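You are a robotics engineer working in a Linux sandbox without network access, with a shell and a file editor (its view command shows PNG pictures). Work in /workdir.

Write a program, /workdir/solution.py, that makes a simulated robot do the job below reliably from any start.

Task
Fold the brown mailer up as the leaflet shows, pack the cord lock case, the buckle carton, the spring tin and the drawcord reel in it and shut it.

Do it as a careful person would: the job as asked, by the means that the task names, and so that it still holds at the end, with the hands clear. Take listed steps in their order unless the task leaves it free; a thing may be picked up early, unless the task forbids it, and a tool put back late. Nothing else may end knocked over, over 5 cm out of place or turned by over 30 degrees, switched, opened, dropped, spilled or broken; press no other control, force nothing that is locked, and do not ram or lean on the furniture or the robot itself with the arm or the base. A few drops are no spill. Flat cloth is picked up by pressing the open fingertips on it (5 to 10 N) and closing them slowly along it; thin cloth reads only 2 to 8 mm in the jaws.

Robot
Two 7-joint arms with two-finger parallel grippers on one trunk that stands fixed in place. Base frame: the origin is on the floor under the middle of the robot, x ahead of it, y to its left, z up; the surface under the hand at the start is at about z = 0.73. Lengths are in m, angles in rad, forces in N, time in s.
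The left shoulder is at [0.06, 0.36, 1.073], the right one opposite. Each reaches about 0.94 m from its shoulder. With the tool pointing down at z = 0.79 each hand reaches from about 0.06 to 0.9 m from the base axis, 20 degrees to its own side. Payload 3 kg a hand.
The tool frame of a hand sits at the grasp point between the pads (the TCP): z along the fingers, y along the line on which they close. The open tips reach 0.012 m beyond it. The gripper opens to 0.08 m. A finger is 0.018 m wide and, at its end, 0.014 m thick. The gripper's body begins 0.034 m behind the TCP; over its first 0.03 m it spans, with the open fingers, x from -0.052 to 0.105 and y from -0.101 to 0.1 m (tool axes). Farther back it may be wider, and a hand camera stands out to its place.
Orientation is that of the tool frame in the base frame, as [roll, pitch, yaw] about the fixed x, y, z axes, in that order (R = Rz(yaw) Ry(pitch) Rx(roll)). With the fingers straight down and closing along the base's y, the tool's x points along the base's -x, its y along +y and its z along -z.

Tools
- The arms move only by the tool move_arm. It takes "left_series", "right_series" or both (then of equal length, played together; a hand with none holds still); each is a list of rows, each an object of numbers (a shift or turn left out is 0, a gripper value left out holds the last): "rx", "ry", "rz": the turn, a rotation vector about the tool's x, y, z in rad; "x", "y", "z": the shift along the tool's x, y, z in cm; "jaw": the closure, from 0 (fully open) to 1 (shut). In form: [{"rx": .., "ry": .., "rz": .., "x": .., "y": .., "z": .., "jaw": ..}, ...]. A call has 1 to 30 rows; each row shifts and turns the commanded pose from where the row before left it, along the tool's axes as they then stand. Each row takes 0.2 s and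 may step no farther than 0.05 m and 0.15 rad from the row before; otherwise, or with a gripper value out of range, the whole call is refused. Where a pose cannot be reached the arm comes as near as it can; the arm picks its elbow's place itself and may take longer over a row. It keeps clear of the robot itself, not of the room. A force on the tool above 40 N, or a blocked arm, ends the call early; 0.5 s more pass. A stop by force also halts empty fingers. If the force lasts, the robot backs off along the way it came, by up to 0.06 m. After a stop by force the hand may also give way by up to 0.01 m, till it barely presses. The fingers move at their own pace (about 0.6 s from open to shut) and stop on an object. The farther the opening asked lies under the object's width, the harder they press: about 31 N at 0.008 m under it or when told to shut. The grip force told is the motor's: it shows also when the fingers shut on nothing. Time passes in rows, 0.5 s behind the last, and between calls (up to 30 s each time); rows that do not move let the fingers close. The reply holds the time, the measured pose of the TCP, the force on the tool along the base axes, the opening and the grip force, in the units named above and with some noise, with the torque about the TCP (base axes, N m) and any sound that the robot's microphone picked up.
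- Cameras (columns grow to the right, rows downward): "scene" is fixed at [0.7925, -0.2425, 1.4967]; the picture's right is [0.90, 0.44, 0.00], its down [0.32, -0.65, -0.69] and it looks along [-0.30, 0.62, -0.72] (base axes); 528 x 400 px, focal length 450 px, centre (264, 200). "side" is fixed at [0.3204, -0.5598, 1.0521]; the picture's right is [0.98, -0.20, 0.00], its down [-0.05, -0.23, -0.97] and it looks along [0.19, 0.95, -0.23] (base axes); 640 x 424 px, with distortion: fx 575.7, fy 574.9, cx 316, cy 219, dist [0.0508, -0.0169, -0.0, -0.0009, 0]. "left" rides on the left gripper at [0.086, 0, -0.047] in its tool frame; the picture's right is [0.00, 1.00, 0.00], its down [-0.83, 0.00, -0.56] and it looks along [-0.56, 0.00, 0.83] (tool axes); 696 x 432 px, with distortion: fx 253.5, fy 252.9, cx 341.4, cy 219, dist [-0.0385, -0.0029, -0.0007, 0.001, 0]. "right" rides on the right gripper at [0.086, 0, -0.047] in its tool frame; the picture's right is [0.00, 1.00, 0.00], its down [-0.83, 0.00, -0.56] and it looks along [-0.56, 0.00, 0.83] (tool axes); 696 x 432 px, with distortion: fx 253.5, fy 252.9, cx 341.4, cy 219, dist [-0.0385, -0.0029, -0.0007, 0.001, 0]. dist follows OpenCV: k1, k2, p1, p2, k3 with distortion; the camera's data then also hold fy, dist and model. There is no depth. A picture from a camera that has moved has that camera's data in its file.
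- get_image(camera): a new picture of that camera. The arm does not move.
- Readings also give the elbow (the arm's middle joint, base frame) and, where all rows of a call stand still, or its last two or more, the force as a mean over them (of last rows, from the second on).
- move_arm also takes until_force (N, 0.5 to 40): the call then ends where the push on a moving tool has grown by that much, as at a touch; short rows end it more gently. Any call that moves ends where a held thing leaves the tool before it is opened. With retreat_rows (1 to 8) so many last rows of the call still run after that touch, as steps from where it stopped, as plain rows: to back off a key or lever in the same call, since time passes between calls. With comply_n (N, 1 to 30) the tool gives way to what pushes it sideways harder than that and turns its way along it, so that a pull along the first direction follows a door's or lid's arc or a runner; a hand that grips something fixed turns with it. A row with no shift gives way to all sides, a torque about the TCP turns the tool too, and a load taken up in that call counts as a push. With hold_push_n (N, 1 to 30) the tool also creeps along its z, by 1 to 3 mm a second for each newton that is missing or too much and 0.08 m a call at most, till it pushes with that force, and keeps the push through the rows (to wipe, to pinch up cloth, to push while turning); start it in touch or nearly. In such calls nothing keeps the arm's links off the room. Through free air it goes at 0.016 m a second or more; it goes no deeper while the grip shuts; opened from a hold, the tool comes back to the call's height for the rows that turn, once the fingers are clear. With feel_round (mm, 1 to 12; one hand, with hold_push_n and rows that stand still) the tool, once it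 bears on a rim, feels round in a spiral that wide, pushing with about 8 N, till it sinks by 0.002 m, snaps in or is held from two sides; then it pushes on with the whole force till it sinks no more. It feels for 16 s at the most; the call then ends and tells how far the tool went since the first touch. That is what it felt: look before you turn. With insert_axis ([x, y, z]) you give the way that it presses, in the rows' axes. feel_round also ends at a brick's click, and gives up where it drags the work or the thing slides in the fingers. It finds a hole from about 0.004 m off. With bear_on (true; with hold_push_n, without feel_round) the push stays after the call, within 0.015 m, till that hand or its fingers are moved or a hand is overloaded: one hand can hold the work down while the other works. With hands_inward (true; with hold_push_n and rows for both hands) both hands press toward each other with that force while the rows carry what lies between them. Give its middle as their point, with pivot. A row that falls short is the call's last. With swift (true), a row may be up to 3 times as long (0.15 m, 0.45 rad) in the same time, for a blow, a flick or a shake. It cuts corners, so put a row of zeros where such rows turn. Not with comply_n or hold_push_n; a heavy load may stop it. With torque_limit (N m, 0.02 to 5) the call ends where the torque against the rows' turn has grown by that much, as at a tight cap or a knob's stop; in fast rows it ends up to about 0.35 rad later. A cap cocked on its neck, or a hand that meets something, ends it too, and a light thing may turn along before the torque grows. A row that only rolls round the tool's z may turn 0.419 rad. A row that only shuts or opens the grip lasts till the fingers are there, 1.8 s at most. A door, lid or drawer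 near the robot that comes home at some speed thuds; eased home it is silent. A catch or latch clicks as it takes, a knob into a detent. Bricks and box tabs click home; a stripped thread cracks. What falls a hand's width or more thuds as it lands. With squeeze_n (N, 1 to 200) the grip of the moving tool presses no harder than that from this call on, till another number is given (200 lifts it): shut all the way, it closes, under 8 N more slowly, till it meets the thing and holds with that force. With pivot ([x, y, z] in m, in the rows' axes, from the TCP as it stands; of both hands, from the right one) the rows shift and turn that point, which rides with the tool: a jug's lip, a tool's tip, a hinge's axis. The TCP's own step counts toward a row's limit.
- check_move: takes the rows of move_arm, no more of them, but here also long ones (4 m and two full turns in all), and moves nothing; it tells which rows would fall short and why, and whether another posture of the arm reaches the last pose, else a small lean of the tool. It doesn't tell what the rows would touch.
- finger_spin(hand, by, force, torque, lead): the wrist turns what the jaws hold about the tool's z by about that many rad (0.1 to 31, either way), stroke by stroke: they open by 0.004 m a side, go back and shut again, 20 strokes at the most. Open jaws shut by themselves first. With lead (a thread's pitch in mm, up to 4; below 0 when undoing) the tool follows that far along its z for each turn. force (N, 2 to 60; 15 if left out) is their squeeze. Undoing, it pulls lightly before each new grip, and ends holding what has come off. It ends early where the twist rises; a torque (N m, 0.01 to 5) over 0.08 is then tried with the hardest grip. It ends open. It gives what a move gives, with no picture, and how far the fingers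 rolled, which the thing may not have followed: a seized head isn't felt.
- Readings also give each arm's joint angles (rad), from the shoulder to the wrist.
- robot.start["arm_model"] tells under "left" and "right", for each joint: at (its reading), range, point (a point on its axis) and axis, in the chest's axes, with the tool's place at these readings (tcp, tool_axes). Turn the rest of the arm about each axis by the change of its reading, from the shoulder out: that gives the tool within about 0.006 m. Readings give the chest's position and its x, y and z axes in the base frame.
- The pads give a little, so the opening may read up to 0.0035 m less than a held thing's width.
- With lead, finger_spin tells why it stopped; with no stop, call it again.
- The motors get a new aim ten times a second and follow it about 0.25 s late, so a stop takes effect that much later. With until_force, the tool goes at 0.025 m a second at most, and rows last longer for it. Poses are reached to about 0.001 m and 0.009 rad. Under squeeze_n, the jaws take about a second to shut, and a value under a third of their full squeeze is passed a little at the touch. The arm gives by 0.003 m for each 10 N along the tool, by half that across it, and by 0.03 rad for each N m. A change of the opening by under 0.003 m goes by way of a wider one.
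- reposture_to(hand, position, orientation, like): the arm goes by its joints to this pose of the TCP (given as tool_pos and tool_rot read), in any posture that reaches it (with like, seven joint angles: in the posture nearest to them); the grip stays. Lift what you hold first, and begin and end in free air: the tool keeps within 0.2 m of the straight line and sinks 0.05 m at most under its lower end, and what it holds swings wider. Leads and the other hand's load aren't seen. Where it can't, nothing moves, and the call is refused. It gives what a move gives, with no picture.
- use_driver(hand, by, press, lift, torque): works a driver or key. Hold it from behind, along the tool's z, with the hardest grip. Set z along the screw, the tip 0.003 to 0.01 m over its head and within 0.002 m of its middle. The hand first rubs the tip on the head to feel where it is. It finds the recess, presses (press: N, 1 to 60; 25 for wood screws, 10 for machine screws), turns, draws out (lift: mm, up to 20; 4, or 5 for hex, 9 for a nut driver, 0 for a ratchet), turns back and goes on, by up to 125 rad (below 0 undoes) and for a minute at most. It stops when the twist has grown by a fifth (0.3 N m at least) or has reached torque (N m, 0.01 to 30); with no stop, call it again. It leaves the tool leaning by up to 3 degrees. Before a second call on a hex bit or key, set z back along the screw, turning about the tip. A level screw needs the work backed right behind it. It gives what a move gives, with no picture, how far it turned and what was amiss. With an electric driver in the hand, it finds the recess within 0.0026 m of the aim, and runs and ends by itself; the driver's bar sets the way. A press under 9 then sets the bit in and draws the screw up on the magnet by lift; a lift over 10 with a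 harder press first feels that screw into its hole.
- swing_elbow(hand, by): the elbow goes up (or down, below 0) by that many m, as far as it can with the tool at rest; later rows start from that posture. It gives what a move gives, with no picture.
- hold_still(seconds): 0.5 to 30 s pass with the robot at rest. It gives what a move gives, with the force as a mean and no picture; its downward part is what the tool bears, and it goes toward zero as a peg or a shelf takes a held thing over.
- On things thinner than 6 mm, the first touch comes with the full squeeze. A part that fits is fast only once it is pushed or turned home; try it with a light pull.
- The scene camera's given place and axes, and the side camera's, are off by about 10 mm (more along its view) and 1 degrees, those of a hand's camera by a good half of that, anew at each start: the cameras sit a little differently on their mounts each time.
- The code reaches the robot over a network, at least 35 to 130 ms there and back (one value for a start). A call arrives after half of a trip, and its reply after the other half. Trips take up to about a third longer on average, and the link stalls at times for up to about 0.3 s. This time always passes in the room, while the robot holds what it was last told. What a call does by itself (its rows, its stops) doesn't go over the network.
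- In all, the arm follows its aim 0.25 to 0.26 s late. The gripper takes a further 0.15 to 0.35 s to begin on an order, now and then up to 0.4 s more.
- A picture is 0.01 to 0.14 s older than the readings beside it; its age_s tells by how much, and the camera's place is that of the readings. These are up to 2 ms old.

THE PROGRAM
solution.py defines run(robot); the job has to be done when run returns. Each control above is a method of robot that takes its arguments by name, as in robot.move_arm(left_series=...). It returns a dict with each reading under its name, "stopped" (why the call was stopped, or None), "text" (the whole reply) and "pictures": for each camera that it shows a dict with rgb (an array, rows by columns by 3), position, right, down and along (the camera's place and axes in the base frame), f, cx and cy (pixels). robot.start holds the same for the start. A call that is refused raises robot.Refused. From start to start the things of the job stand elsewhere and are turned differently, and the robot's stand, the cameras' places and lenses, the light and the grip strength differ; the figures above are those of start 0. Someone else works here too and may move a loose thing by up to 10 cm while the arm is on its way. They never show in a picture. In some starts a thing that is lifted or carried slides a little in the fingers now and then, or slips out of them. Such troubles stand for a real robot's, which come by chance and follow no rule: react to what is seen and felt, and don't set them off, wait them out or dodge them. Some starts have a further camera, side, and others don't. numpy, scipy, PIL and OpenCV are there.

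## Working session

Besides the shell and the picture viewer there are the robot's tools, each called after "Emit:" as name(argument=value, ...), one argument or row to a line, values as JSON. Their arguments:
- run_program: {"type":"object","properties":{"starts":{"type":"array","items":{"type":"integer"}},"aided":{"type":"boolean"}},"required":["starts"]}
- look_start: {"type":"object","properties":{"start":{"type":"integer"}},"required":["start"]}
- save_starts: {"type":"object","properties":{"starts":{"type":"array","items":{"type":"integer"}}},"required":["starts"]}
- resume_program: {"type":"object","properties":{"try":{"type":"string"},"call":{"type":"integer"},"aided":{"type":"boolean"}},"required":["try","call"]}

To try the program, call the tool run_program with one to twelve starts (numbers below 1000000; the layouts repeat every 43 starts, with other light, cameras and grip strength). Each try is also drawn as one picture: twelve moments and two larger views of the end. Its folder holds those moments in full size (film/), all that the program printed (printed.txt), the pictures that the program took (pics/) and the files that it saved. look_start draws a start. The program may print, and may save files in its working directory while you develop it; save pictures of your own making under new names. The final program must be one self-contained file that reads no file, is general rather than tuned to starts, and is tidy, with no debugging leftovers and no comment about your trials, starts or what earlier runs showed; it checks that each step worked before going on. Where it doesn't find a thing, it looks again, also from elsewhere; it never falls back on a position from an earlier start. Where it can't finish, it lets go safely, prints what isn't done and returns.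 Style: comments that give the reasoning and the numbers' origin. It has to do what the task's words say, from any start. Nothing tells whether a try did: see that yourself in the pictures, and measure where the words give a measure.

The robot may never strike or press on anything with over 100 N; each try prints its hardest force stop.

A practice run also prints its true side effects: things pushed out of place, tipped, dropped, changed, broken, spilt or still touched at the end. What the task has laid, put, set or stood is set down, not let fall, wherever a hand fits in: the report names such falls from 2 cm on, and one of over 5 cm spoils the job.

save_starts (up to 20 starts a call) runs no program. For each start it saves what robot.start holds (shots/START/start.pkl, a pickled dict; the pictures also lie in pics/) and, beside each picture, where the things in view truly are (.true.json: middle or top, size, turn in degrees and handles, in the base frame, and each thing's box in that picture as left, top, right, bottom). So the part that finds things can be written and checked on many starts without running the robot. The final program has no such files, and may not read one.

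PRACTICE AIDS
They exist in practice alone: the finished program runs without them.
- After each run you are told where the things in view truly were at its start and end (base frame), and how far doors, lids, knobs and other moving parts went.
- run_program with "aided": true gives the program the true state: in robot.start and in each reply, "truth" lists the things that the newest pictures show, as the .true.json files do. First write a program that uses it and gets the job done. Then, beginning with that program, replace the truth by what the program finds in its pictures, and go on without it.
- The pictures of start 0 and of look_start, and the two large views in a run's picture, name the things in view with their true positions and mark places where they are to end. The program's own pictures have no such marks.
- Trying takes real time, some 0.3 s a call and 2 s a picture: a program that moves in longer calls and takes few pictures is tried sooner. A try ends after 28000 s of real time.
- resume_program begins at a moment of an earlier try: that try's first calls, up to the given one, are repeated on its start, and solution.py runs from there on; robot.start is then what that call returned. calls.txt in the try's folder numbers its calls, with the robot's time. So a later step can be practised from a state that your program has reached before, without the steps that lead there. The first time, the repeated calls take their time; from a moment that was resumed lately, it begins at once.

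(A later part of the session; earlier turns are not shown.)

View /tmp/ends.png

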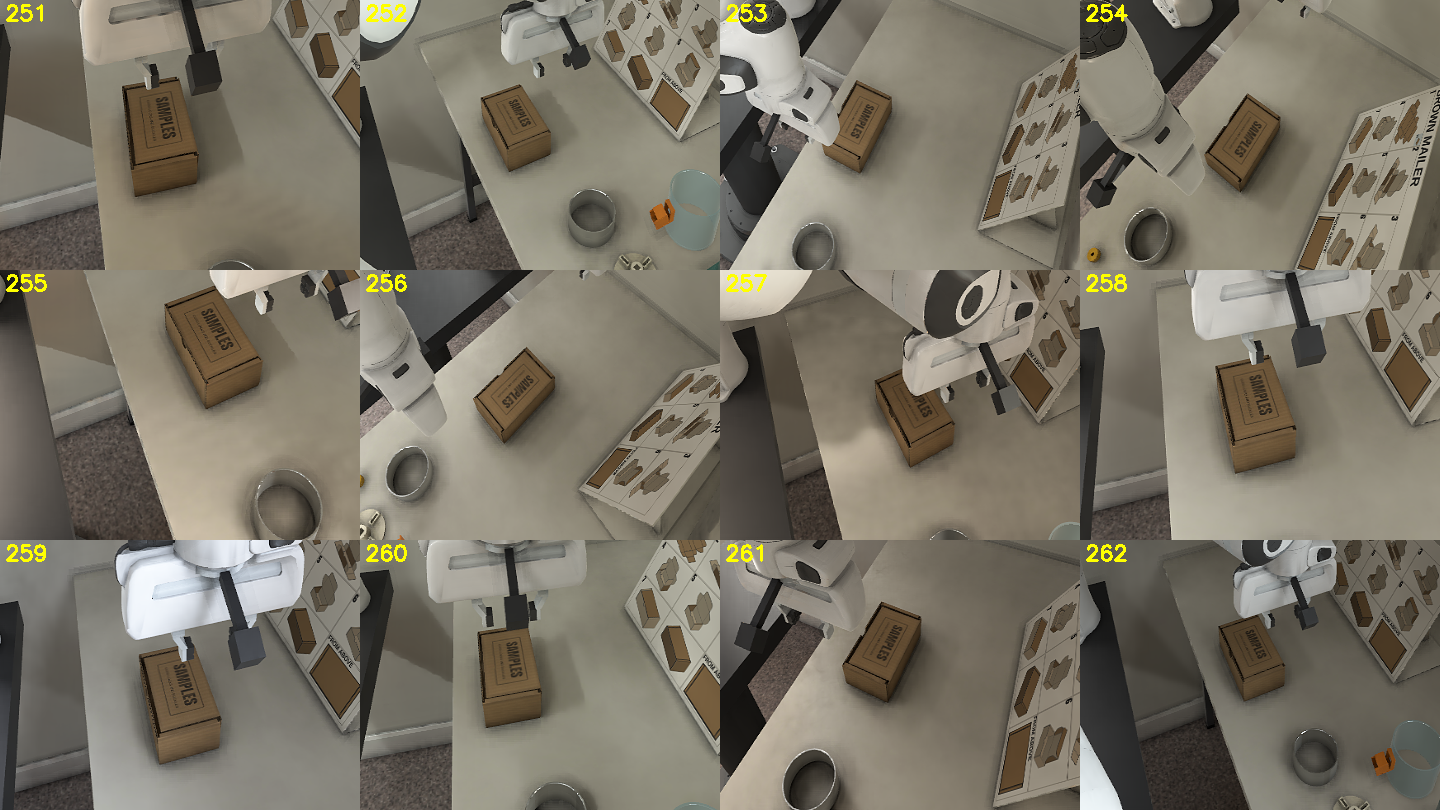

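Emit:
run_program(
  starts=[263,264,265,266,267,268,269,270,271,272,273,274],
)

```text
start 263: the program ran to its end; ended at 826 s after 434 calls; force stops 1, the hardest at 40 N; side effects: none; picture: runs/097_start263/film.png
truly, at the start (base frame, m): brown mailer middle [0.419, 0.108, 0.731], turned -68.0 degrees; cord lock case middle [0.624, 0.379, 0.741], turned -35.0 degrees; brown mailer inside top [0.423, 0.11, 0.733], turned -68.0 degrees; buckle carton middle [0.571, 0.492, 0.74], turned 54.0 degrees; spring tin middle [0.387, 0.368, 0.74], turned 53.0 degrees; drawcord reel middle [0.531, 0.365, 0.74], turned 25.0 degrees; brown mailer right outer wall middle [0.466, -0.005, 0.731], turned to -0.0 degrees (shut 90.0, open 0.0); brown mailer right back ear middle [0.54, 0.034, 0.731], turned to 0.0 degrees (shut 90.0, open 0.0); brown mailer right wall top middle [0.479, -0.035, 0.731], turned to 0.0 degrees (shut 90.0, open 0.0); brown mailer back wall middle [0.498, 0.141, 0.731], turned to -0.0 degrees (shut 90.0, open 0.0); brown mailer right inner wall middle [0.491, -0.064, 0.731], turned to 0.0 degrees (shut 90.0, open 0.0); brown mailer right front ear middle [0.386, -0.029, 0.731], turned to -0.0 degrees (shut 90.0, open 0.0); brown mailer right lid wing middle [0.614, 0.077, 0.731], turned to 0.0 degrees (shut 90.0, open 0.0); brown mailer front wall middle [0.342, 0.076, 0.731], turned to 0.0 degrees (shut 90.0, open 0.0); brown mailer lid middle [0.574, 0.172, 0.731], turned to -0.0 degrees (shut 90.0, open 0.0); liner ring middle [0.425, -0.165, 0.75], turned -90.0 degrees
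truly, at the end (base frame, m): brown mailer middle [0.479, 0.134, 0.731], turned -87.0 degrees; cord lock case middle [0.505, 0.158, 0.744], turned 93.0 degrees; brown mailer inside top [0.482, 0.135, 0.733], turned -87.0 degrees; buckle carton middle [0.458, 0.093, 0.743], turned 93.0 degrees; spring tin middle [0.506, 0.092, 0.743], turned 153.0 degrees; drawcord reel middle [0.452, 0.166, 0.743], turned -47.0 degrees; brown mailer left wall top middle [0.474, 0.225, 0.789], turned to 90.5 degrees (shut 90.0, open 0.0); brown mailer right wall top middle [0.483, 0.044, 0.79], turned to 84.0 degrees (shut 90.0, open 0.0); brown mailer left lid wing middle [0.474, 0.215, 0.767], turned to 93.2 degrees (shut 90.0, open 0.0); brown mailer left outer wall middle [0.473, 0.228, 0.761], turned to 89.5 degrees (shut 90.0, open 0.0); brown mailer right lid wing middle [0.483, 0.055, 0.768], turned to 97.5 degrees (shut 90.0, open 0.0); brown mailer right outer wall middle [0.484, 0.041, 0.761], turned to 89.5 degrees (shut 90.0, open 0.0); brown mailer left inner wall middle [0.474, 0.221, 0.761], turned to 88.8 degrees (shut 90.0, open 0.0); brown mailer left back ear middle [0.504, 0.226, 0.759], turned to 89.5 degrees (shut 90.0, open 0.0); brown mailer right inner wall middle [0.483, 0.048, 0.762], turned to 95.3 degrees (shut 90.0, open 0.0); brown mailer right front ear middle [0.452, 0.043, 0.759], turned to 89.5 degrees (shut 90.0, open 0.0)
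truly, parts that move: brown mailer right outer wall turns from 90 (shut) to 0 (open) degrees: -0 at the start, -0 to 91.4 on the way, 89.5 at the end; brown mailer right back ear turns from 90 (shut) to 0 (open) degrees: 0 at the start, 0 to 143.3 on the way, 89.5 at the end; brown mailer right wall top turns from 90 (shut) to 0 (open) degrees: 0 at the start, -0.4 to 98.3 on the way, 84 at the end; brown mailer back wall turns from 90 (shut) to 0 (open) degrees: -0 at the start, -0.2 to 91.3 on the way, 90.8 at the end; brown mailer right inner wall turns from 90 (shut) to 0 (open) degrees: 0 at the start, 0 to 104.6 on the way, 95.3 at the end; brown mailer right front ear turns from 90 (shut) to 0 (open) degrees: -0 at the start, -0 to 93.2 on the way, 89.5 at the end; brown mailer right lid wing turns from 90 (shut) to 0 (open) degrees: 0 at the start, -0.8 to 172 on the way, 97.5 at the end; brown mailer front wall turns from 90 (shut) to 0 (open) degrees: 0 at the start, 0 to 124.8 on the way, 89.2 at the end
raising the front wall: stopped (left hand): the force on the tool passed its limit at 40 N (the readings are from after the stop) (hand on the other arm); the commanded pose is now the measured one
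raising the front wall: the right hand fell short
packing the cord lock case: stopped in row 17 (left hand): the held thing left the tool; the commanded pose is now the measured one
The mailer is folded, packed and shut.

start 264: the program ran to its end; ended at 788 s after 420 calls; force stops 0; side effects: none; picture: runs/097_start264/film.png
truly, at the start (base frame, m): brown mailer middle [0.447, 0.231, 0.731], turned -178.0 degrees; cord lock case middle [0.598, 0.425, 0.741], turned -151.0 degrees; brown mailer inside top [0.447, 0.227, 0.733], turned -178.0 degrees; buckle carton middle [0.493, 0.552, 0.74], turned 103.0 degrees; spring tin middle [0.407, 0.43, 0.74], turned -126.0 degrees; drawcord reel middle [0.317, 0.469, 0.74], turned 81.0 degrees; brown mailer lid middle [0.454, 0.064, 0.731], turned to -0.0 degrees (shut 90.0, open 0.0); brown mailer tuck flap middle [0.457, -0.015, 0.731], turned to -0.0 degrees (shut 90.0, open 0.0); brown mailer left lid wing middle [0.557, 0.067, 0.731], turned to 0.0 degrees (shut 90.0, open 0.0); brown mailer back wall middle [0.451, 0.146, 0.731], turned to -0.0 degrees (shut 90.0, open 0.0); brown mailer right lid wing middle [0.351, 0.059, 0.731], turned to 0.0 degrees (shut 90.0, open 0.0); brown mailer left back ear middle [0.565, 0.153, 0.731], turned to 0.0 degrees (shut 90.0, open 0.0); brown mailer right back ear middle [0.336, 0.143, 0.731], turned to 0.0 degrees (shut 90.0, open 0.0); liner ring middle [0.425, -0.165, 0.75], turned -90.0 degrees; brown mailer left outer wall middle [0.57, 0.236, 0.731], turned to -0.0 degrees (shut 90.0, open 0.0); brown mailer left wall top middle [0.602, 0.237, 0.731], turned to 0.0 degrees (shut 90.0, open 0.0)
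truly, at the end (base frame, m): brown mailer middle [0.478, 0.13, 0.731], turned -90.0 degrees; cord lock case middle [0.507, 0.153, 0.744], turned -90.0 degrees; brown mailer inside top [0.482, 0.13, 0.733], turned -90.0 degrees; buckle carton middle [0.457, 0.091, 0.743], turned 90.0 degrees; spring tin middle [0.505, 0.086, 0.743], turned -120.0 degrees; drawcord reel middle [0.455, 0.163, 0.743], turned 51.0 degrees; brown mailer left wall top middle [0.477, 0.221, 0.79], turned to 88.2 degrees (shut 90.0, open 0.0); brown mailer right wall top middle [0.479, 0.04, 0.789], turned to 92.0 degrees (shut 90.0, open 0.0); brown mailer left lid wing middle [0.481, 0.211, 0.767], turned to 93.6 degrees (shut 90.0, open 0.0); brown mailer left outer wall middle [0.477, 0.224, 0.761], turned to 89.5 degrees (shut 90.0, open 0.0); brown mailer right lid wing middle [0.482, 0.051, 0.767], turned to 95.9 degrees (shut 90.0, open 0.0); brown mailer right outer wall middle [0.479, 0.037, 0.761], turned to 89.5 degrees (shut 90.0, open 0.0); brown mailer left inner wall middle [0.477, 0.217, 0.761], turned to 91.1 degrees (shut 90.0, open 0.0); brown mailer left back ear middle [0.51, 0.221, 0.76], turned to 89.5 degrees (shut 90.0, open 0.0); brown mailer left front ear middle [0.446, 0.22, 0.759], turned to 89.5 degrees (shut 90.0, open 0.0); brown mailer right inner wall middle [0.479, 0.044, 0.761], turned to 87.3 degrees (shut 90.0, open 0.0)
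truly, parts that move: brown mailer lid turns from 90 (shut) to 0 (open) degrees: -0 at the start, -1.5 to 93.6 on the way, 93.6 at the end; brown mailer tuck flap turns from 90 (shut) to 0 (open) degrees: -0 at the start, -1.3 to 106.6 on the way, 85.6 at the end; brown mailer left lid wing turns from 90 (shut) to 0 (open) degrees: 0 at the start, -1.5 to 172 on the way, 93.6 at the end; brown mailer back wall turns from 90 (shut) to 0 (open) degrees: -0 at the start, -0 to 91.3 on the way, 87.4 at the end; brown mailer right lid wing turns from 90 (shut) to 0 (open) degrees: 0 at the start, -0.9 to 172 on the way, 95.9 at the end; brown mailer left back ear turns from 90 (shut) to 0 (open) degrees: 0 at the start, 0 to 149.2 on the way, 89.5 at the end; brown mailer right back ear turns from 90 (shut) to 0 (open) degrees: 0 at the start, 0 to 142.7 on the way, 89.5 at the end; brown mailer left outer wall turns from 90 (shut) to 0 (open) degrees: -0 at the start, -0 to 90.4 on the way, 89.5 at the end
packing the buckle carton: stopped in row 7 (left hand): the held thing left the tool; the commanded pose is now the measured one
The mailer is folded, packed and shut.

start 265: the program ran to its end; ended at 816 s after 441 calls; force stops 0; side effects: none; picture: runs/097_start265/film.png
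truly, at the start (base frame, m): brown mailer middle [0.448, 0.136, 0.731], turned -129.0 degrees; cord lock case middle [0.523, 0.563, 0.741], turned -129.0 degrees; brown mailer inside top [0.451, 0.134, 0.733], turned -129.0 degrees; buckle carton middle [0.379, 0.383, 0.74], turned -155.0 degrees; spring tin middle [0.374, 0.572, 0.74], turned -115.0 degrees; drawcord reel middle [0.479, 0.475, 0.74], turned -149.0 degrees; brown mailer tuck flap middle [0.64, -0.018, 0.731], turned to -0.0 degrees (shut 90.0, open 0.0); brown mailer lid middle [0.578, 0.032, 0.731], turned to -0.0 degrees (shut 90.0, open 0.0); brown mailer left lid wing middle [0.644, 0.112, 0.731], turned to 0.0 degrees (shut 90.0, open 0.0); brown mailer right lid wing middle [0.515, -0.05, 0.731], turned to 0.0 degrees (shut 90.0, open 0.0); brown mailer back wall middle [0.514, 0.083, 0.731], turned to -0.0 degrees (shut 90.0, open 0.0); mailer leaflet middle [0.832, 0.155, 0.863], turned -90.0 degrees; brown mailer left front ear middle [0.454, 0.277, 0.731], turned to -0.0 degrees (shut 90.0, open 0.0); brown mailer left back ear middle [0.584, 0.174, 0.731], turned to 0.0 degrees (shut 90.0, open 0.0); brown mailer right back ear middle [0.441, -0.005, 0.731], turned to 0.0 degrees (shut 90.0, open 0.0); brown mailer left inner wall middle [0.564, 0.282, 0.731], turned to 0.0 degrees (shut 90.0, open 0.0)
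truly, at the end (base frame, m): brown mailer middle [0.48, 0.134, 0.731], turned -91.0 degrees; cord lock case middle [0.508, 0.156, 0.744], turned 89.0 degrees; brown mailer inside top [0.484, 0.134, 0.733], turned -91.0 degrees; buckle carton middle [0.458, 0.094, 0.743], turned -91.0 degrees; spring tin middle [0.506, 0.089, 0.743], turned 158.0 degrees; drawcord reel middle [0.456, 0.167, 0.743], turned -150.0 degrees; brown mailer right wall top middle [0.479, 0.043, 0.79], turned to 81.7 degrees (shut 90.0, open 0.0); brown mailer left wall top middle [0.481, 0.224, 0.79], turned to 88.1 degrees (shut 90.0, open 0.0); brown mailer left lid wing middle [0.483, 0.214, 0.768], turned to 93.6 degrees (shut 90.0, open 0.0); brown mailer right lid wing middle [0.481, 0.053, 0.768], turned to 95.1 degrees (shut 90.0, open 0.0); brown mailer left outer wall middle [0.481, 0.227, 0.761], turned to 89.5 degrees (shut 90.0, open 0.0); brown mailer right outer wall middle [0.479, 0.04, 0.761], turned to 89.6 degrees (shut 90.0, open 0.0); brown mailer right inner wall middle [0.479, 0.047, 0.762], turned to 97.6 degrees (shut 90.0, open 0.0); brown mailer left inner wall middle [0.481, 0.22, 0.761], turned to 91.2 degrees (shut 90.0, open 0.0); brown mailer right back ear middle [0.51, 0.043, 0.76], turned to 89.5 degrees (shut 90.0, open 0.0); brown mailer left front ear middle [0.45, 0.224, 0.759], turned to 89.5 degrees (shut 90.0, open 0.0)
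truly, parts that move: brown mailer tuck flap turns from 90 (shut) to 0 (open) degrees: -0 at the start, -1.1 to 110.4 on the way, 87.8 at the end; brown mailer lid turns from 90 (shut) to 0 (open) degrees: -0 at the start, -0 to 91.6 on the way, 91.6 at the end; brown mailer left lid wing turns from 90 (shut) to 0 (open) degrees: 0 at the start, -1.4 to 172 on the way, 93.6 at the end; brown mailer right lid wing turns from 90 (shut) to 0 (open) degrees: 0 at the start, -0.8 to 172 on the way, 95.1 at the end; brown mailer back wall turns from 90 (shut) to 0 (open) degrees: -0 at the start, -0.1 to 91.3 on the way, 88.9 at the end; brown mailer left front ear turns from 90 (shut) to 0 (open) degrees: -0 at the start, -0.1 to 127.4 on the way, 89.5 at the end; brown mailer left back ear turns from 90 (shut) to 0 (open) degrees: 0 at the start, 0 to 146.1 on the way, 89.5 at the end; brown mailer right back ear turns from 90 (shut) to 0 (open) degrees: 0 at the start, 0 to 147.2 on the way, 89.5 at the end
packing the buckle carton: stopped in row 12 (left hand): the held thing left the tool; the commanded pose is now the measured one
The mailer is folded, packed and shut.

start 266: the program ran to its end; ended at 702 s after 358 calls; force stops 0; side effects: none; picture: runs/097_start266/film.png
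truly, at the start (base frame, m): brown mailer middle [0.415, 0.18, 0.731], turned -114.0 degrees; cord lock case middle [0.704, 0.323, 0.741], turned 119.0 degrees; brown mailer inside top [0.419, 0.178, 0.733], turned -114.0 degrees; buckle carton middle [0.596, 0.391, 0.74], turned 163.0 degrees; spring tin middle [0.559, 0.487, 0.74], turned -5.0 degrees; drawcord reel middle [0.634, 0.507, 0.74], turned 32.0 degrees; brown mailer right back ear middle [0.444, 0.041, 0.731], turned to 0.0 degrees (shut 90.0, open 0.0); brown mailer back wall middle [0.493, 0.145, 0.731], turned to -0.0 degrees (shut 90.0, open 0.0); brown mailer right lid wing middle [0.526, 0.016, 0.731], turned to 0.0 degrees (shut 90.0, open 0.0); brown mailer lid middle [0.568, 0.111, 0.731], turned to -0.0 degrees (shut 90.0, open 0.0); brown mailer right outer wall middle [0.365, 0.068, 0.731], turned to -0.0 degrees (shut 90.0, open 0.0); brown mailer right wall top middle [0.352, 0.039, 0.731], turned to 0.0 degrees (shut 90.0, open 0.0); brown mailer right inner wall middle [0.339, 0.01, 0.731], turned to 0.0 degrees (shut 90.0, open 0.0); brown mailer tuck flap middle [0.64, 0.078, 0.731], turned to -0.0 degrees (shut 90.0, open 0.0); brown mailer left front ear middle [0.387, 0.318, 0.731], turned to -0.0 degrees (shut 90.0, open 0.0); brown mailer left back ear middle [0.538, 0.25, 0.731], turned to 0.0 degrees (shut 90.0, open 0.0)
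truly, at the end (base frame, m): brown mailer middle [0.484, 0.088, 0.731], turned -89.0 degrees; cord lock case middle [0.513, 0.11, 0.744], turned 91.0 degrees; brown mailer inside top [0.488, 0.088, 0.733], turned -89.0 degrees; buckle carton middle [0.46, 0.047, 0.743], turned -89.0 degrees; spring tin middle [0.512, 0.043, 0.743], turned -94.0 degrees; drawcord reel middle [0.46, 0.12, 0.743], turned -27.0 degrees; brown mailer left wall top middle [0.482, 0.178, 0.79], turned to 89.4 degrees (shut 90.0, open 0.0); brown mailer right wall top middle [0.486, -0.003, 0.789], turned to 93.0 degrees (shut 90.0, open 0.0); brown mailer left lid wing middle [0.482, 0.168, 0.767], turned to 93.0 degrees (shut 90.0, open 0.0); brown mailer left outer wall middle [0.482, 0.181, 0.761], turned to 89.5 degrees (shut 90.0, open 0.0); brown mailer left inner wall middle [0.482, 0.174, 0.761], turned to 89.8 degrees (shut 90.0, open 0.0); brown mailer left front ear middle [0.45, 0.177, 0.76], turned to 89.5 degrees (shut 90.0, open 0.0); brown mailer left back ear middle [0.512, 0.178, 0.759], turned to 89.5 degrees (shut 90.0, open 0.0); brown mailer right lid wing middle [0.485, 0.007, 0.767], turned to 93.4 degrees (shut 90.0, open 0.0); brown mailer right outer wall middle [0.486, -0.006, 0.761], turned to 89.5 degrees (shut 90.0, open 0.0); brown mailer right inner wall middle [0.486, 0.001, 0.761], turned to 86.3 degrees (shut 90.0, open 0.0)
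truly, parts that move: brown mailer right back ear turns from 90 (shut) to 0 (open) degrees: 0 at the start, 0 to 145.7 on the way, 89.5 at the end; brown mailer back wall turns from 90 (shut) to 0 (open) degrees: -0 at the start, -0 to 91.3 on the way, 91.3 at the end; brown mailer right lid wing turns from 90 (shut) to 0 (open) degrees: 0 at the start, -1 to 172 on the way, 93.4 at the end; brown mailer lid turns from 90 (shut) to 0 (open) degrees: -0 at the start, -2.1 to 90 on the way, 90 at the end; brown mailer right outer wall turns from 90 (shut) to 0 (open) degrees: -0 at the start, -0 to 93.7 on the way, 89.5 at the end; brown mailer right wall top turns from 90 (shut) to 0 (open) degrees: 0 at the start, -0.5 to 94.8 on the way, 93 at the end; brown mailer right inner wall turns from 90 (shut) to 0 (open) degrees: 0 at the start, 0 to 111.9 on the way, 86.3 at the end; brown mailer tuck flap turns from 90 (shut) to 0 (open) degrees: -0 at the start, -2.2 to 116.9 on the way, 89.6 at the end
The mailer is folded, packed and shut.

start 267: the program ran to its end; ended at 704 s after 368 calls; force stops 0; side effects: none; picture: runs/097_start267/film.png
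truly, at the start (base frame, m): brown mailer middle [0.499, 0.141, 0.731], turned -46.0 degrees; cord lock case middle [0.692, 0.453, 0.741], turned -21.0 degrees; brown mailer inside top [0.502, 0.144, 0.733], turned -46.0 degrees; buckle carton middle [0.58, 0.527, 0.74], turned -153.0 degrees; spring tin middle [0.529, 0.442, 0.74], turned -81.0 degrees; drawcord reel middle [0.45, 0.439, 0.74], turned -85.0 degrees; brown mailer right outer wall middle [0.585, 0.054, 0.731], turned to -0.0 degrees (shut 90.0, open 0.0); brown mailer right wall top middle [0.608, 0.03, 0.731], turned to 0.0 degrees (shut 90.0, open 0.0); brown mailer right front ear middle [0.52, 0.001, 0.731], turned to -0.0 degrees (shut 90.0, open 0.0); brown mailer right inner wall middle [0.63, 0.008, 0.731], turned to 0.0 degrees (shut 90.0, open 0.0); brown mailer right back ear middle [0.639, 0.118, 0.731], turned to 0.0 degrees (shut 90.0, open 0.0); brown mailer front wall middle [0.439, 0.082, 0.731], turned to 0.0 degrees (shut 90.0, open 0.0); brown mailer back wall middle [0.56, 0.2, 0.731], turned to -0.0 degrees (shut 90.0, open 0.0); brown mailer right lid wing middle [0.692, 0.185, 0.731], turned to 0.0 degrees (shut 90.0, open 0.0); brown mailer lid middle [0.619, 0.258, 0.731], turned to -0.0 degrees (shut 90.0, open 0.0); brown mailer left outer wall middle [0.413, 0.229, 0.731], turned to -0.0 degrees (shut 90.0, open 0.0)
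truly, at the end (base frame, m): brown mailer middle [0.48, 0.085, 0.731], turned -91.0 degrees; cord lock case middle [0.509, 0.108, 0.744], turned 89.0 degrees; brown mailer inside top [0.484, 0.085, 0.733], turned -91.0 degrees; buckle carton middle [0.456, 0.048, 0.743], turned -91.0 degrees; spring tin middle [0.506, 0.04, 0.743], turned -14.0 degrees; drawcord reel middle [0.454, 0.12, 0.743], turned -146.0 degrees; brown mailer left wall top middle [0.481, 0.175, 0.79], turned to 89.0 degrees (shut 90.0, open 0.0); brown mailer right wall top middle [0.479, -0.005, 0.79], turned to 84.4 degrees (shut 90.0, open 0.0); brown mailer left lid wing middle [0.487, 0.166, 0.767], turned to 92.4 degrees (shut 90.0, open 0.0); brown mailer left outer wall middle [0.481, 0.179, 0.761], turned to 89.5 degrees (shut 90.0, open 0.0); brown mailer left inner wall middle [0.481, 0.172, 0.761], turned to 90.3 degrees (shut 90.0, open 0.0); brown mailer right lid wing middle [0.486, 0.004, 0.767], turned to 93.0 degrees (shut 90.0, open 0.0); brown mailer left back ear middle [0.515, 0.175, 0.761], turned to 89.4 degrees (shut 90.0, open 0.0); brown mailer right outer wall middle [0.479, -0.008, 0.761], turned to 89.5 degrees (shut 90.0, open 0.0); brown mailer left front ear middle [0.45, 0.176, 0.76], turned to 89.5 degrees (shut 90.0, open 0.0); brown mailer right inner wall middle [0.479, -0.001, 0.762], turned to 94.9 degrees (shut 90.0, open 0.0)
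truly, parts that move: brown mailer right outer wall turns from 90 (shut) to 0 (open) degrees: -0 at the start, -0.1 to 92.8 on the way, 89.5 at the end; brown mailer right wall top turns from 90 (shut) to 0 (open) degrees: 0 at the start, -0.4 to 97.7 on the way, 84.4 at the end; brown mailer right front ear turns from 90 (shut) to 0 (open) degrees: -0 at the start, -0 to 95.9 on the way, 89.5 at the end; brown mailer right inner wall turns from 90 (shut) to 0 (open) degrees: 0 at the start, 0 to 108.3 on the way, 94.9 at the end; brown mailer right back ear turns from 90 (shut) to 0 (open) degrees: 0 at the start, 0 to 143.7 on the way, 89.5 at the end; brown mailer front wall turns from 90 (shut) to 0 (open) degrees: 0 at the start, 0 to 124.3 on the way, 88.9 at the end; brown mailer back wall turns from 90 (shut) to 0 (open) degrees: -0 at the start, -0.1 to 91.3 on the way, 84.9 at the end; brown mailer right lid wing turns from 90 (shut) to 0 (open) degrees: 0 at the start, -1 to 172 on the way, 93 at the end
The mailer is folded, packed and shut.

start 268: the program ran to its end; ended at 815 s after 437 calls; force stops 0; side effects: none; picture: runs/097_start268/film.png
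truly, at the start (base frame, m): brown mailer middle [0.393, 0.119, 0.731], turned -79.0 degrees; cord lock case middle [0.58, 0.456, 0.741], turned 24.0 degrees; brown mailer inside top [0.396, 0.12, 0.733], turned -79.0 degrees; buckle carton middle [0.49, 0.357, 0.74], turned -107.0 degrees; spring tin middle [0.628, 0.312, 0.74], turned 75.0 degrees; drawcord reel middle [0.435, 0.455, 0.74], turned -148.0 degrees; brown mailer left inner wall middle [0.356, 0.302, 0.731], turned to 0.0 degrees (shut 90.0, open 0.0); brown mailer left wall top middle [0.362, 0.271, 0.731], turned to 0.0 degrees (shut 90.0, open 0.0); brown mailer left outer wall middle [0.369, 0.239, 0.731], turned to -0.0 degrees (shut 90.0, open 0.0); brown mailer left back ear middle [0.452, 0.247, 0.731], turned to 0.0 degrees (shut 90.0, open 0.0); brown mailer right back ear middle [0.496, 0.023, 0.731], turned to 0.0 degrees (shut 90.0, open 0.0); brown mailer back wall middle [0.476, 0.135, 0.731], turned to -0.0 degrees (shut 90.0, open 0.0); brown mailer right outer wall middle [0.416, -0.001, 0.731], turned to -0.0 degrees (shut 90.0, open 0.0); brown mailer right lid wing middle [0.578, 0.05, 0.731], turned to 0.0 degrees (shut 90.0, open 0.0); brown mailer left lid wing middle [0.537, 0.253, 0.731], turned to 0.0 degrees (shut 90.0, open 0.0); brown mailer left front ear middle [0.289, 0.215, 0.731], turned to -0.0 degrees (shut 90.0, open 0.0)
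truly, at the end (base frame, m): brown mailer middle [0.48, 0.032, 0.731], turned -89.0 degrees; cord lock case middle [0.508, 0.057, 0.744], turned 91.0 degrees; brown mailer inside top [0.484, 0.032, 0.733], turned -89.0 degrees; buckle carton middle [0.459, -0.006, 0.743], turned -89.0 degrees; spring tin middle [0.506, -0.01, 0.743], turned 120.0 degrees; drawcord reel middle [0.455, 0.066, 0.743], turned 126.0 degrees; brown mailer left wall top middle [0.479, 0.123, 0.79], turned to 87.6 degrees (shut 90.0, open 0.0); brown mailer right wall top middle [0.48, -0.058, 0.79], turned to 84.8 degrees (shut 90.0, open 0.0); brown mailer left lid wing middle [0.483, 0.113, 0.768], turned to 93.7 degrees (shut 90.0, open 0.0); brown mailer left outer wall middle [0.479, 0.126, 0.761], turned to 89.5 degrees (shut 90.0, open 0.0); brown mailer left inner wall middle [0.479, 0.119, 0.761], turned to 91.7 degrees (shut 90.0, open 0.0); brown mailer right lid wing middle [0.485, -0.048, 0.768], turned to 93.6 degrees (shut 90.0, open 0.0); brown mailer left back ear middle [0.512, 0.123, 0.761], turned to 89.4 degrees (shut 90.0, open 0.0); brown mailer right outer wall middle [0.48, -0.061, 0.761], turned to 89.5 degrees (shut 90.0, open 0.0); brown mailer left front ear middle [0.447, 0.122, 0.759], turned to 89.5 degrees (shut 90.0, open 0.0); brown mailer right inner wall middle [0.48, -0.054, 0.762], turned to 94.5 degrees (shut 90.0, open 0.0)
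truly, parts that move: brown mailer left inner wall turns from 90 (shut) to 0 (open) degrees: 0 at the start, 0 to 108 on the way, 91.7 at the end; brown mailer left wall top turns from 90 (shut) to 0 (open) degrees: 0 at the start, 0 to 89.8 on the way, 87.6 at the end; brown mailer left outer wall turns from 90 (shut) to 0 (open) degrees: -0 at the start, -0 to 90.4 on the way, 89.5 at the end; brown mailer left back ear turns from 90 (shut) to 0 (open) degrees: 0 at the start, -0.1 to 145.3 on the way, 89.4 at the end; brown mailer right back ear turns from 90 (shut) to 0 (open) degrees: 0 at the start, 0 to 146.4 on the way, 89.5 at the end; brown mailer back wall turns from 90 (shut) to 0 (open) degrees: -0 at the start, -0.1 to 91.3 on the way, 86.4 at the end; brown mailer right outer wall turns from 90 (shut) to 0 (open) degrees: -0 at the start, -0 to 91.2 on the way, 89.5 at the end; brown mailer right lid wing turns from 90 (shut) to 0 (open) degrees: 0 at the start, -2.3 to 172 on the way, 93.6 at the end
packing the cord lock case: stopped in row 12 (left hand): the held thing left the tool; the commanded pose is now the measured one
packing the drawcord reel: the drawcord reel is not in the jaws
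packing the drawcord reel: the left elbow would meet the wall
The mailer is folded, packed and shut.

start 269: the program ran to its end; ended at 759 s after 404 calls; force stops 0; side effects: none; picture: runs/097_start269/film.png
truly, at the start (base frame, m): brown mailer middle [0.592, 0.103, 0.731], turned 160.0 degrees; cord lock case middle [0.595, 0.345, 0.741], turned 85.0 degrees; brown mailer inside top [0.591, 0.099, 0.733], turned 160.0 degrees; buckle carton middle [0.473, 0.387, 0.74], turned 83.0 degrees; spring tin middle [0.76, 0.377, 0.74], turned 35.0 degrees; drawcord reel middle [0.438, 0.282, 0.74], turned 97.0 degrees; brown mailer right lid wing middle [0.437, -0.019, 0.731], turned to 0.0 degrees (shut 90.0, open 0.0); brown mailer lid middle [0.534, -0.054, 0.731], turned to -0.0 degrees (shut 90.0, open 0.0); brown mailer tuck flap middle [0.507, -0.129, 0.731], turned to -0.0 degrees (shut 90.0, open 0.0); brown mailer back wall middle [0.563, 0.023, 0.731], turned to -0.0 degrees (shut 90.0, open 0.0); brown mailer right back ear middle [0.456, 0.064, 0.731], turned to 0.0 degrees (shut 90.0, open 0.0); brown mailer left lid wing middle [0.631, -0.091, 0.731], turned to 0.0 degrees (shut 90.0, open 0.0); brown mailer right outer wall middle [0.477, 0.145, 0.731], turned to -0.0 degrees (shut 90.0, open 0.0); brown mailer left back ear middle [0.671, -0.015, 0.731], turned to 0.0 degrees (shut 90.0, open 0.0); brown mailer right wall top middle [0.447, 0.156, 0.731], turned to 0.0 degrees (shut 90.0, open 0.0); liner ring middle [0.525, -0.265, 0.75], turned -90.0 degrees
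truly, at the end (base frame, m): brown mailer middle [0.484, 0.037, 0.731], turned -91.0 degrees; cord lock case middle [0.512, 0.06, 0.744], turned 90.0 degrees; brown mailer inside top [0.488, 0.037, 0.733], turned -91.0 degrees; buckle carton middle [0.463, -0.004, 0.743], turned 89.0 degrees; spring tin middle [0.51, -0.002, 0.743], turned 132.0 degrees; drawcord reel middle [0.46, 0.071, 0.743], turned 127.0 degrees; brown mailer left wall top middle [0.486, 0.127, 0.79], turned to 87.6 degrees (shut 90.0, open 0.0); brown mailer right wall top middle [0.483, -0.053, 0.789], turned to 93.0 degrees (shut 90.0, open 0.0); brown mailer left lid wing middle [0.488, 0.118, 0.768], turned to 93.9 degrees (shut 90.0, open 0.0); brown mailer left outer wall middle [0.486, 0.131, 0.761], turned to 89.5 degrees (shut 90.0, open 0.0); brown mailer left inner wall middle [0.486, 0.124, 0.761], turned to 91.7 degrees (shut 90.0, open 0.0); brown mailer left front ear middle [0.454, 0.128, 0.76], turned to 89.5 degrees (shut 90.0, open 0.0); brown mailer right lid wing middle [0.486, -0.044, 0.768], turned to 92.9 degrees (shut 90.0, open 0.0); brown mailer left back ear middle [0.517, 0.127, 0.76], turned to 89.5 degrees (shut 90.0, open 0.0); brown mailer right outer wall middle [0.483, -0.056, 0.761], turned to 89.5 degrees (shut 90.0, open 0.0); brown mailer right inner wall middle [0.483, -0.049, 0.761], turned to 86.3 degrees (shut 90.0, open 0.0)
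truly, parts that move: brown mailer right lid wing turns from 90 (shut) to 0 (open) degrees: 0 at the start, -2 to 172 on the way, 92.9 at the end; brown mailer lid turns from 90 (shut) to 0 (open) degrees: -0 at the start, -2.5 to 91.9 on the way, 91.8 at the end; brown mailer tuck flap turns from 90 (shut) to 0 (open) degrees: -0 at the start, -3.1 to 112.7 on the way, 87.5 at the end; brown mailer back wall turns from 90 (shut) to 0 (open) degrees: -0 at the start, -0.1 to 91.3 on the way, 88.8 at the end; brown mailer right back ear turns from 90 (shut) to 0 (open) degrees: 0 at the start, -0.1 to 146.5 on the way, 89.5 at the end; brown mailer left lid wing turns from 90 (shut) to 0 (open) degrees: 0 at the start, -1.4 to 172 on the way, 93.9 at the end; brown mailer right outer wall turns from 90 (shut) to 0 (open) degrees: -0 at the start, -0 to 93.5 on the way, 89.5 at the end; brown mailer left back ear turns from 90 (shut) to 0 (open) degrees: 0 at the start, -0.1 to 148.6 on the way, 89.5 at the end
packing the spring tin: the spring tin is not in the jaws
The mailer is folded, packed and shut.

start 270: the program ran to its end; ended at 699 s after 372 calls; force stops 0; side effects: none; picture: runs/097_start270/film.png
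truly, at the start (base frame, m): brown mailer middle [0.373, 0.155, 0.731], turned -92.0 degrees; cord lock case middle [0.706, 0.538, 0.741], turned 34.0 degrees; brown mailer inside top [0.377, 0.155, 0.733], turned -92.0 degrees; buckle carton middle [0.383, 0.534, 0.74], turned 55.0 degrees; spring tin middle [0.481, 0.478, 0.74], turned 66.0 degrees; drawcord reel middle [0.623, 0.358, 0.74], turned -30.0 degrees; brown mailer lid middle [0.54, 0.148, 0.731], turned to -0.0 degrees (shut 90.0, open 0.0); brown mailer tuck flap middle [0.619, 0.145, 0.731], turned to -0.0 degrees (shut 90.0, open 0.0); brown mailer right lid wing middle [0.536, 0.045, 0.731], turned to 0.0 degrees (shut 90.0, open 0.0); brown mailer left inner wall middle [0.38, 0.342, 0.731], turned to 0.0 degrees (shut 90.0, open 0.0); brown mailer left wall top middle [0.379, 0.31, 0.731], turned to 0.0 degrees (shut 90.0, open 0.0); brown mailer back wall middle [0.457, 0.152, 0.731], turned to -0.0 degrees (shut 90.0, open 0.0); brown mailer left outer wall middle [0.378, 0.278, 0.731], turned to -0.0 degrees (shut 90.0, open 0.0); brown mailer left lid wing middle [0.545, 0.252, 0.731], turned to 0.0 degrees (shut 90.0, open 0.0); brown mailer right back ear middle [0.451, 0.038, 0.731], turned to 0.0 degrees (shut 90.0, open 0.0); brown mailer left front ear middle [0.294, 0.273, 0.731], turned to -0.0 degrees (shut 90.0, open 0.0)
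truly, at the end (base frame, m): brown mailer middle [0.478, 0.133, 0.731], turned -92.0 degrees; cord lock case middle [0.508, 0.153, 0.744], turned 88.0 degrees; brown mailer inside top [0.482, 0.133, 0.733], turned -92.0 degrees; buckle carton middle [0.454, 0.093, 0.743], turned 88.0 degrees; spring tin middle [0.504, 0.088, 0.743], turned 100.0 degrees; drawcord reel middle [0.454, 0.167, 0.743], turned -32.0 degrees; brown mailer left wall top middle [0.481, 0.223, 0.79], turned to 88.4 degrees (shut 90.0, open 0.0); brown mailer right wall top middle [0.475, 0.043, 0.79], turned to 87.9 degrees (shut 90.0, open 0.0); brown mailer left lid wing middle [0.487, 0.213, 0.767], turned to 95.2 degrees (shut 90.0, open 0.0); brown mailer left outer wall middle [0.481, 0.226, 0.761], turned to 89.5 degrees (shut 90.0, open 0.0); brown mailer right lid wing middle [0.481, 0.052, 0.767], turned to 94.7 degrees (shut 90.0, open 0.0); brown mailer left inner wall middle [0.481, 0.219, 0.761], turned to 90.9 degrees (shut 90.0, open 0.0); brown mailer right outer wall middle [0.475, 0.039, 0.761], turned to 89.5 degrees (shut 90.0, open 0.0); brown mailer left back ear middle [0.514, 0.222, 0.761], turned to 89.4 degrees (shut 90.0, open 0.0); brown mailer left front ear middle [0.449, 0.224, 0.759], turned to 89.5 degrees (shut 90.0, open 0.0); brown mailer right back ear middle [0.508, 0.042, 0.761], turned to 89.4 degrees (shut 90.0, open 0.0)
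truly, parts that move: brown mailer lid turns from 90 (shut) to 0 (open) degrees: -0 at the start, -0 to 96.1 on the way, 96.1 at the end; brown mailer tuck flap turns from 90 (shut) to 0 (open) degrees: -0 at the start, -1.1 to 101.4 on the way, 82.7 at the end; brown mailer right lid wing turns from 90 (shut) to 0 (open) degrees: 0 at the start, -1.1 to 172 on the way, 94.7 at the end; brown mailer left inner wall turns from 90 (shut) to 0 (open) degrees: 0 at the start, 0 to 99.7 on the way, 90.9 at the end; brown mailer left wall top turns from 90 (shut) to 0 (open) degrees: 0 at the start, 0 to 91.5 on the way, 88.4 at the end; brown mailer back wall turns from 90 (shut) to 0 (open) degrees: -0 at the start, -0.1 to 91.3 on the way, 84.8 at the end; brown mailer left outer wall turns from 90 (shut) to 0 (open) degrees: -0 at the start, -0 to 90.4 on the way, 89.5 at the end; brown mailer left lid wing turns from 90 (shut) to 0 (open) degrees: 0 at the start, -1.5 to 172 on the way, 95.2 at the end
The mailer is folded, packed and shut.

start 271: the program ran to its end; ended at 725 s after 368 calls; force stops 0; side effects: none; picture: runs/097_start271/film.png
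truly, at the start (base frame, m): brown mailer middle [0.483, 0.067, 0.731], turned -59.0 degrees; cord lock case middle [0.648, 0.37, 0.741], turned 87.0 degrees; brown mailer inside top [0.486, 0.069, 0.733], turned -59.0 degrees; buckle carton middle [0.767, 0.368, 0.74], turned -1.0 degrees; spring tin middle [0.507, 0.355, 0.74], turned -108.0 degrees; drawcord reel middle [0.461, 0.42, 0.74], turned -178.0 degrees; brown mailer front wall middle [0.41, 0.023, 0.731], turned to 0.0 degrees (shut 90.0, open 0.0); brown mailer back wall middle [0.555, 0.11, 0.731], turned to -0.0 degrees (shut 90.0, open 0.0); brown mailer right outer wall middle [0.545, -0.039, 0.731], turned to -0.0 degrees (shut 90.0, open 0.0); brown mailer right front ear middle [0.47, -0.074, 0.731], turned to -0.0 degrees (shut 90.0, open 0.0); brown mailer left outer wall middle [0.42, 0.172, 0.731], turned to -0.0 degrees (shut 90.0, open 0.0); brown mailer right back ear middle [0.613, 0.011, 0.731], turned to 0.0 degrees (shut 90.0, open 0.0); brown mailer right wall top middle [0.562, -0.066, 0.731], turned to 0.0 degrees (shut 90.0, open 0.0); brown mailer left front ear middle [0.353, 0.122, 0.731], turned to -0.0 degrees (shut 90.0, open 0.0); brown mailer left back ear middle [0.495, 0.207, 0.731], turned to 0.0 degrees (shut 90.0, open 0.0); brown mailer left wall top middle [0.403, 0.2, 0.731], turned to 0.0 degrees (shut 90.0, open 0.0)
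truly, at the end (base frame, m): brown mailer middle [0.482, 0.029, 0.731], turned -90.0 degrees; cord lock case middle [0.511, 0.051, 0.744], turned 90.0 degrees; brown mailer inside top [0.486, 0.029, 0.733], turned -90.0 degrees; buckle carton middle [0.459, -0.011, 0.743], turned 90.0 degrees; spring tin middle [0.509, -0.015, 0.743], turned -109.0 degrees; drawcord reel middle [0.458, 0.062, 0.743], turned -148.0 degrees; brown mailer right wall top middle [0.482, -0.061, 0.789], turned to 94.2 degrees (shut 90.0, open 0.0); brown mailer left wall top middle [0.482, 0.12, 0.79], turned to 88.1 degrees (shut 90.0, open 0.0); brown mailer right lid wing middle [0.485, -0.051, 0.767], turned to 94.3 degrees (shut 90.0, open 0.0); brown mailer left lid wing middle [0.485, 0.11, 0.767], turned to 93.0 degrees (shut 90.0, open 0.0); brown mailer right outer wall middle [0.482, -0.064, 0.761], turned to 89.5 degrees (shut 90.0, open 0.0); brown mailer left outer wall middle [0.482, 0.123, 0.761], turned to 89.5 degrees (shut 90.0, open 0.0); brown mailer right inner wall middle [0.482, -0.057, 0.761], turned to 85.1 degrees (shut 90.0, open 0.0); brown mailer left inner wall middle [0.482, 0.116, 0.761], turned to 91.2 degrees (shut 90.0, open 0.0); brown mailer right back ear middle [0.514, -0.061, 0.76], turned to 89.5 degrees (shut 90.0, open 0.0); brown mailer right front ear middle [0.45, -0.061, 0.759], turned to 89.5 degrees (shut 90.0, open 0.0)
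truly, parts that move: brown mailer front wall turns from 90 (shut) to 0 (open) degrees: 0 at the start, 0 to 124.6 on the way, 89.4 at the end; brown mailer back wall turns from 90 (shut) to 0 (open) degrees: -0 at the start, -0.1 to 91.3 on the way, 88.3 at the end; brown mailer right outer wall turns from 90 (shut) to 0 (open) degrees: -0 at the start, -0 to 92.4 on the way, 89.5 at the end; brown mailer right front ear turns from 90 (shut) to 0 (open) degrees: -0 at the start, -0.2 to 95.4 on the way, 89.5 at the end; brown mailer left outer wall turns from 90 (shut) to 0 (open) degrees: -0 at the start, -0 to 90.5 on the way, 89.5 at the end; brown mailer right back ear turns from 90 (shut) to 0 (open) degrees: 0 at the start, 0 to 144.4 on the way, 89.5 at the end; brown mailer right wall top turns from 90 (shut) to 0 (open) degrees: 0 at the start, -0.5 to 98.8 on the way, 94.2 at the end; brown mailer left front ear turns from 90 (shut) to 0 (open) degrees: -0 at the start, -0.2 to 127 on the way, 89.5 at the end
The mailer is folded, packed and shut.

start 272: the program ran to its end; ended at 729 s after 384 calls; force stops 0; side effects: none; picture: runs/097_start272/film.png
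truly, at the start (base frame, m): brown mailer middle [0.445, 0.042, 0.731], turned -105.0 degrees; cord lock case middle [0.594, 0.366, 0.741], turned 161.0 degrees; brown mailer inside top [0.449, 0.041, 0.733], turned -105.0 degrees; buckle carton middle [0.603, 0.237, 0.74], turned -28.0 degrees; spring tin middle [0.689, 0.253, 0.74], turned -149.0 degrees; drawcord reel middle [0.462, 0.468, 0.74], turned 38.0 degrees; brown mailer lid middle [0.606, -0.002, 0.731], turned to -0.0 degrees (shut 90.0, open 0.0); brown mailer back wall middle [0.526, 0.02, 0.731], turned to -0.0 degrees (shut 90.0, open 0.0); brown mailer right lid wing middle [0.58, -0.102, 0.731], turned to 0.0 degrees (shut 90.0, open 0.0); brown mailer tuck flap middle [0.683, -0.023, 0.731], turned to -0.0 degrees (shut 90.0, open 0.0); brown mailer right back ear middle [0.495, -0.09, 0.731], turned to 0.0 degrees (shut 90.0, open 0.0); brown mailer left lid wing middle [0.634, 0.097, 0.731], turned to 0.0 degrees (shut 90.0, open 0.0); brown mailer left back ear middle [0.555, 0.13, 0.731], turned to 0.0 degrees (shut 90.0, open 0.0); brown mailer right outer wall middle [0.412, -0.076, 0.731], turned to -0.0 degrees (shut 90.0, open 0.0); brown mailer right wall top middle [0.404, -0.107, 0.731], turned to 0.0 degrees (shut 90.0, open 0.0); brown mailer left outer wall middle [0.477, 0.16, 0.731], turned to -0.0 degrees (shut 90.0, open 0.0)
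truly, at the end (base frame, m): brown mailer middle [0.476, 0.031, 0.731], turned -90.0 degrees; cord lock case middle [0.505, 0.053, 0.744], turned -90.0 degrees; brown mailer inside top [0.48, 0.031, 0.733], turned -90.0 degrees; buckle carton middle [0.455, -0.008, 0.743], turned 90.0 degrees; spring tin middle [0.504, -0.013, 0.743], turned -55.0 degrees; drawcord reel middle [0.453, 0.064, 0.743], turned -52.0 degrees; brown mailer left wall top middle [0.476, 0.121, 0.79], turned to 89.1 degrees (shut 90.0, open 0.0); brown mailer right wall top middle [0.476, -0.06, 0.79], turned to 86.6 degrees (shut 90.0, open 0.0); brown mailer left lid wing middle [0.482, 0.111, 0.767], turned to 94.0 degrees (shut 90.0, open 0.0); brown mailer left outer wall middle [0.476, 0.124, 0.761], turned to 89.5 degrees (shut 90.0, open 0.0); brown mailer right lid wing middle [0.482, -0.049, 0.767], turned to 95.6 degrees (shut 90.0, open 0.0); brown mailer right outer wall middle [0.476, -0.063, 0.761], turned to 89.5 degrees (shut 90.0, open 0.0); brown mailer left inner wall middle [0.476, 0.117, 0.761], turned to 90.1 degrees (shut 90.0, open 0.0); brown mailer left back ear middle [0.509, 0.121, 0.761], turned to 89.4 degrees (shut 90.0, open 0.0); brown mailer right inner wall middle [0.476, -0.056, 0.761], turned to 92.7 degrees (shut 90.0, open 0.0); brown mailer right back ear middle [0.509, -0.06, 0.761], turned to 89.4 degrees (shut 90.0, open 0.0)
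truly, parts that move: brown mailer lid turns from 90 (shut) to 0 (open) degrees: -0 at the start, -0 to 95.7 on the way, 95.7 at the end; brown mailer back wall turns from 90 (shut) to 0 (open) degrees: -0 at the start, -0.1 to 91.3 on the way, 85.2 at the end; brown mailer right lid wing turns from 90 (shut) to 0 (open) degrees: 0 at the start, -0.6 to 172 on the way, 95.6 at the end; brown mailer tuck flap turns from 90 (shut) to 0 (open) degrees: -0 at the start, -2.3 to 101.8 on the way, 83.1 at the end; brown mailer right back ear turns from 90 (shut) to 0 (open) degrees: 0 at the start, 0 to 144.9 on the way, 89.4 at the end; brown mailer left lid wing turns from 90 (shut) to 0 (open) degrees: 0 at the start, -1.4 to 172 on the way, 94 at the end; brown mailer left back ear turns from 90 (shut) to 0 (open) degrees: 0 at the start, 0 to 148.3 on the way, 89.4 at the end; brown mailer right outer wall turns from 90 (shut) to 0 (open) degrees: -0 at the start, -0.1 to 92.5 on the way, 89.5 at the end
The mailer is folded, packed and shut.

start 273: the program ran to its end; ended at 856 s after 449 calls; force stops 0; side effects: none; picture: runs/097_start273/film.png
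truly, at the start (base frame, m): brown mailer middle [0.559, 0.171, 0.731], turned 37.0 degrees; cord lock case middle [0.466, 0.496, 0.741], turned 155.0 degrees; brown mailer inside top [0.556, 0.175, 0.733], turned 37.0 degrees; buckle carton middle [0.613, 0.51, 0.74], turned -99.0 degrees; spring tin middle [0.605, 0.43, 0.74], turned 25.0 degrees; drawcord reel middle [0.83, 0.433, 0.74], turned 171.0 degrees; brown mailer left outer wall middle [0.461, 0.097, 0.731], turned to -0.0 degrees (shut 90.0, open 0.0); brown mailer left wall top middle [0.435, 0.078, 0.731], turned to 0.0 degrees (shut 90.0, open 0.0); brown mailer left front ear middle [0.518, 0.036, 0.731], turned to -0.0 degrees (shut 90.0, open 0.0); brown mailer left inner wall middle [0.41, 0.059, 0.731], turned to 0.0 degrees (shut 90.0, open 0.0); brown mailer left back ear middle [0.418, 0.169, 0.731], turned to 0.0 degrees (shut 90.0, open 0.0); brown mailer front wall middle [0.61, 0.104, 0.731], turned to 0.0 degrees (shut 90.0, open 0.0); brown mailer back wall middle [0.508, 0.239, 0.731], turned to -0.0 degrees (shut 90.0, open 0.0); brown mailer tuck flap middle [0.41, 0.368, 0.731], turned to -0.0 degrees (shut 90.0, open 0.0); brown mailer left lid wing middle [0.375, 0.243, 0.731], turned to 0.0 degrees (shut 90.0, open 0.0); brown mailer lid middle [0.458, 0.305, 0.731], turned to -0.0 degrees (shut 90.0, open 0.0)
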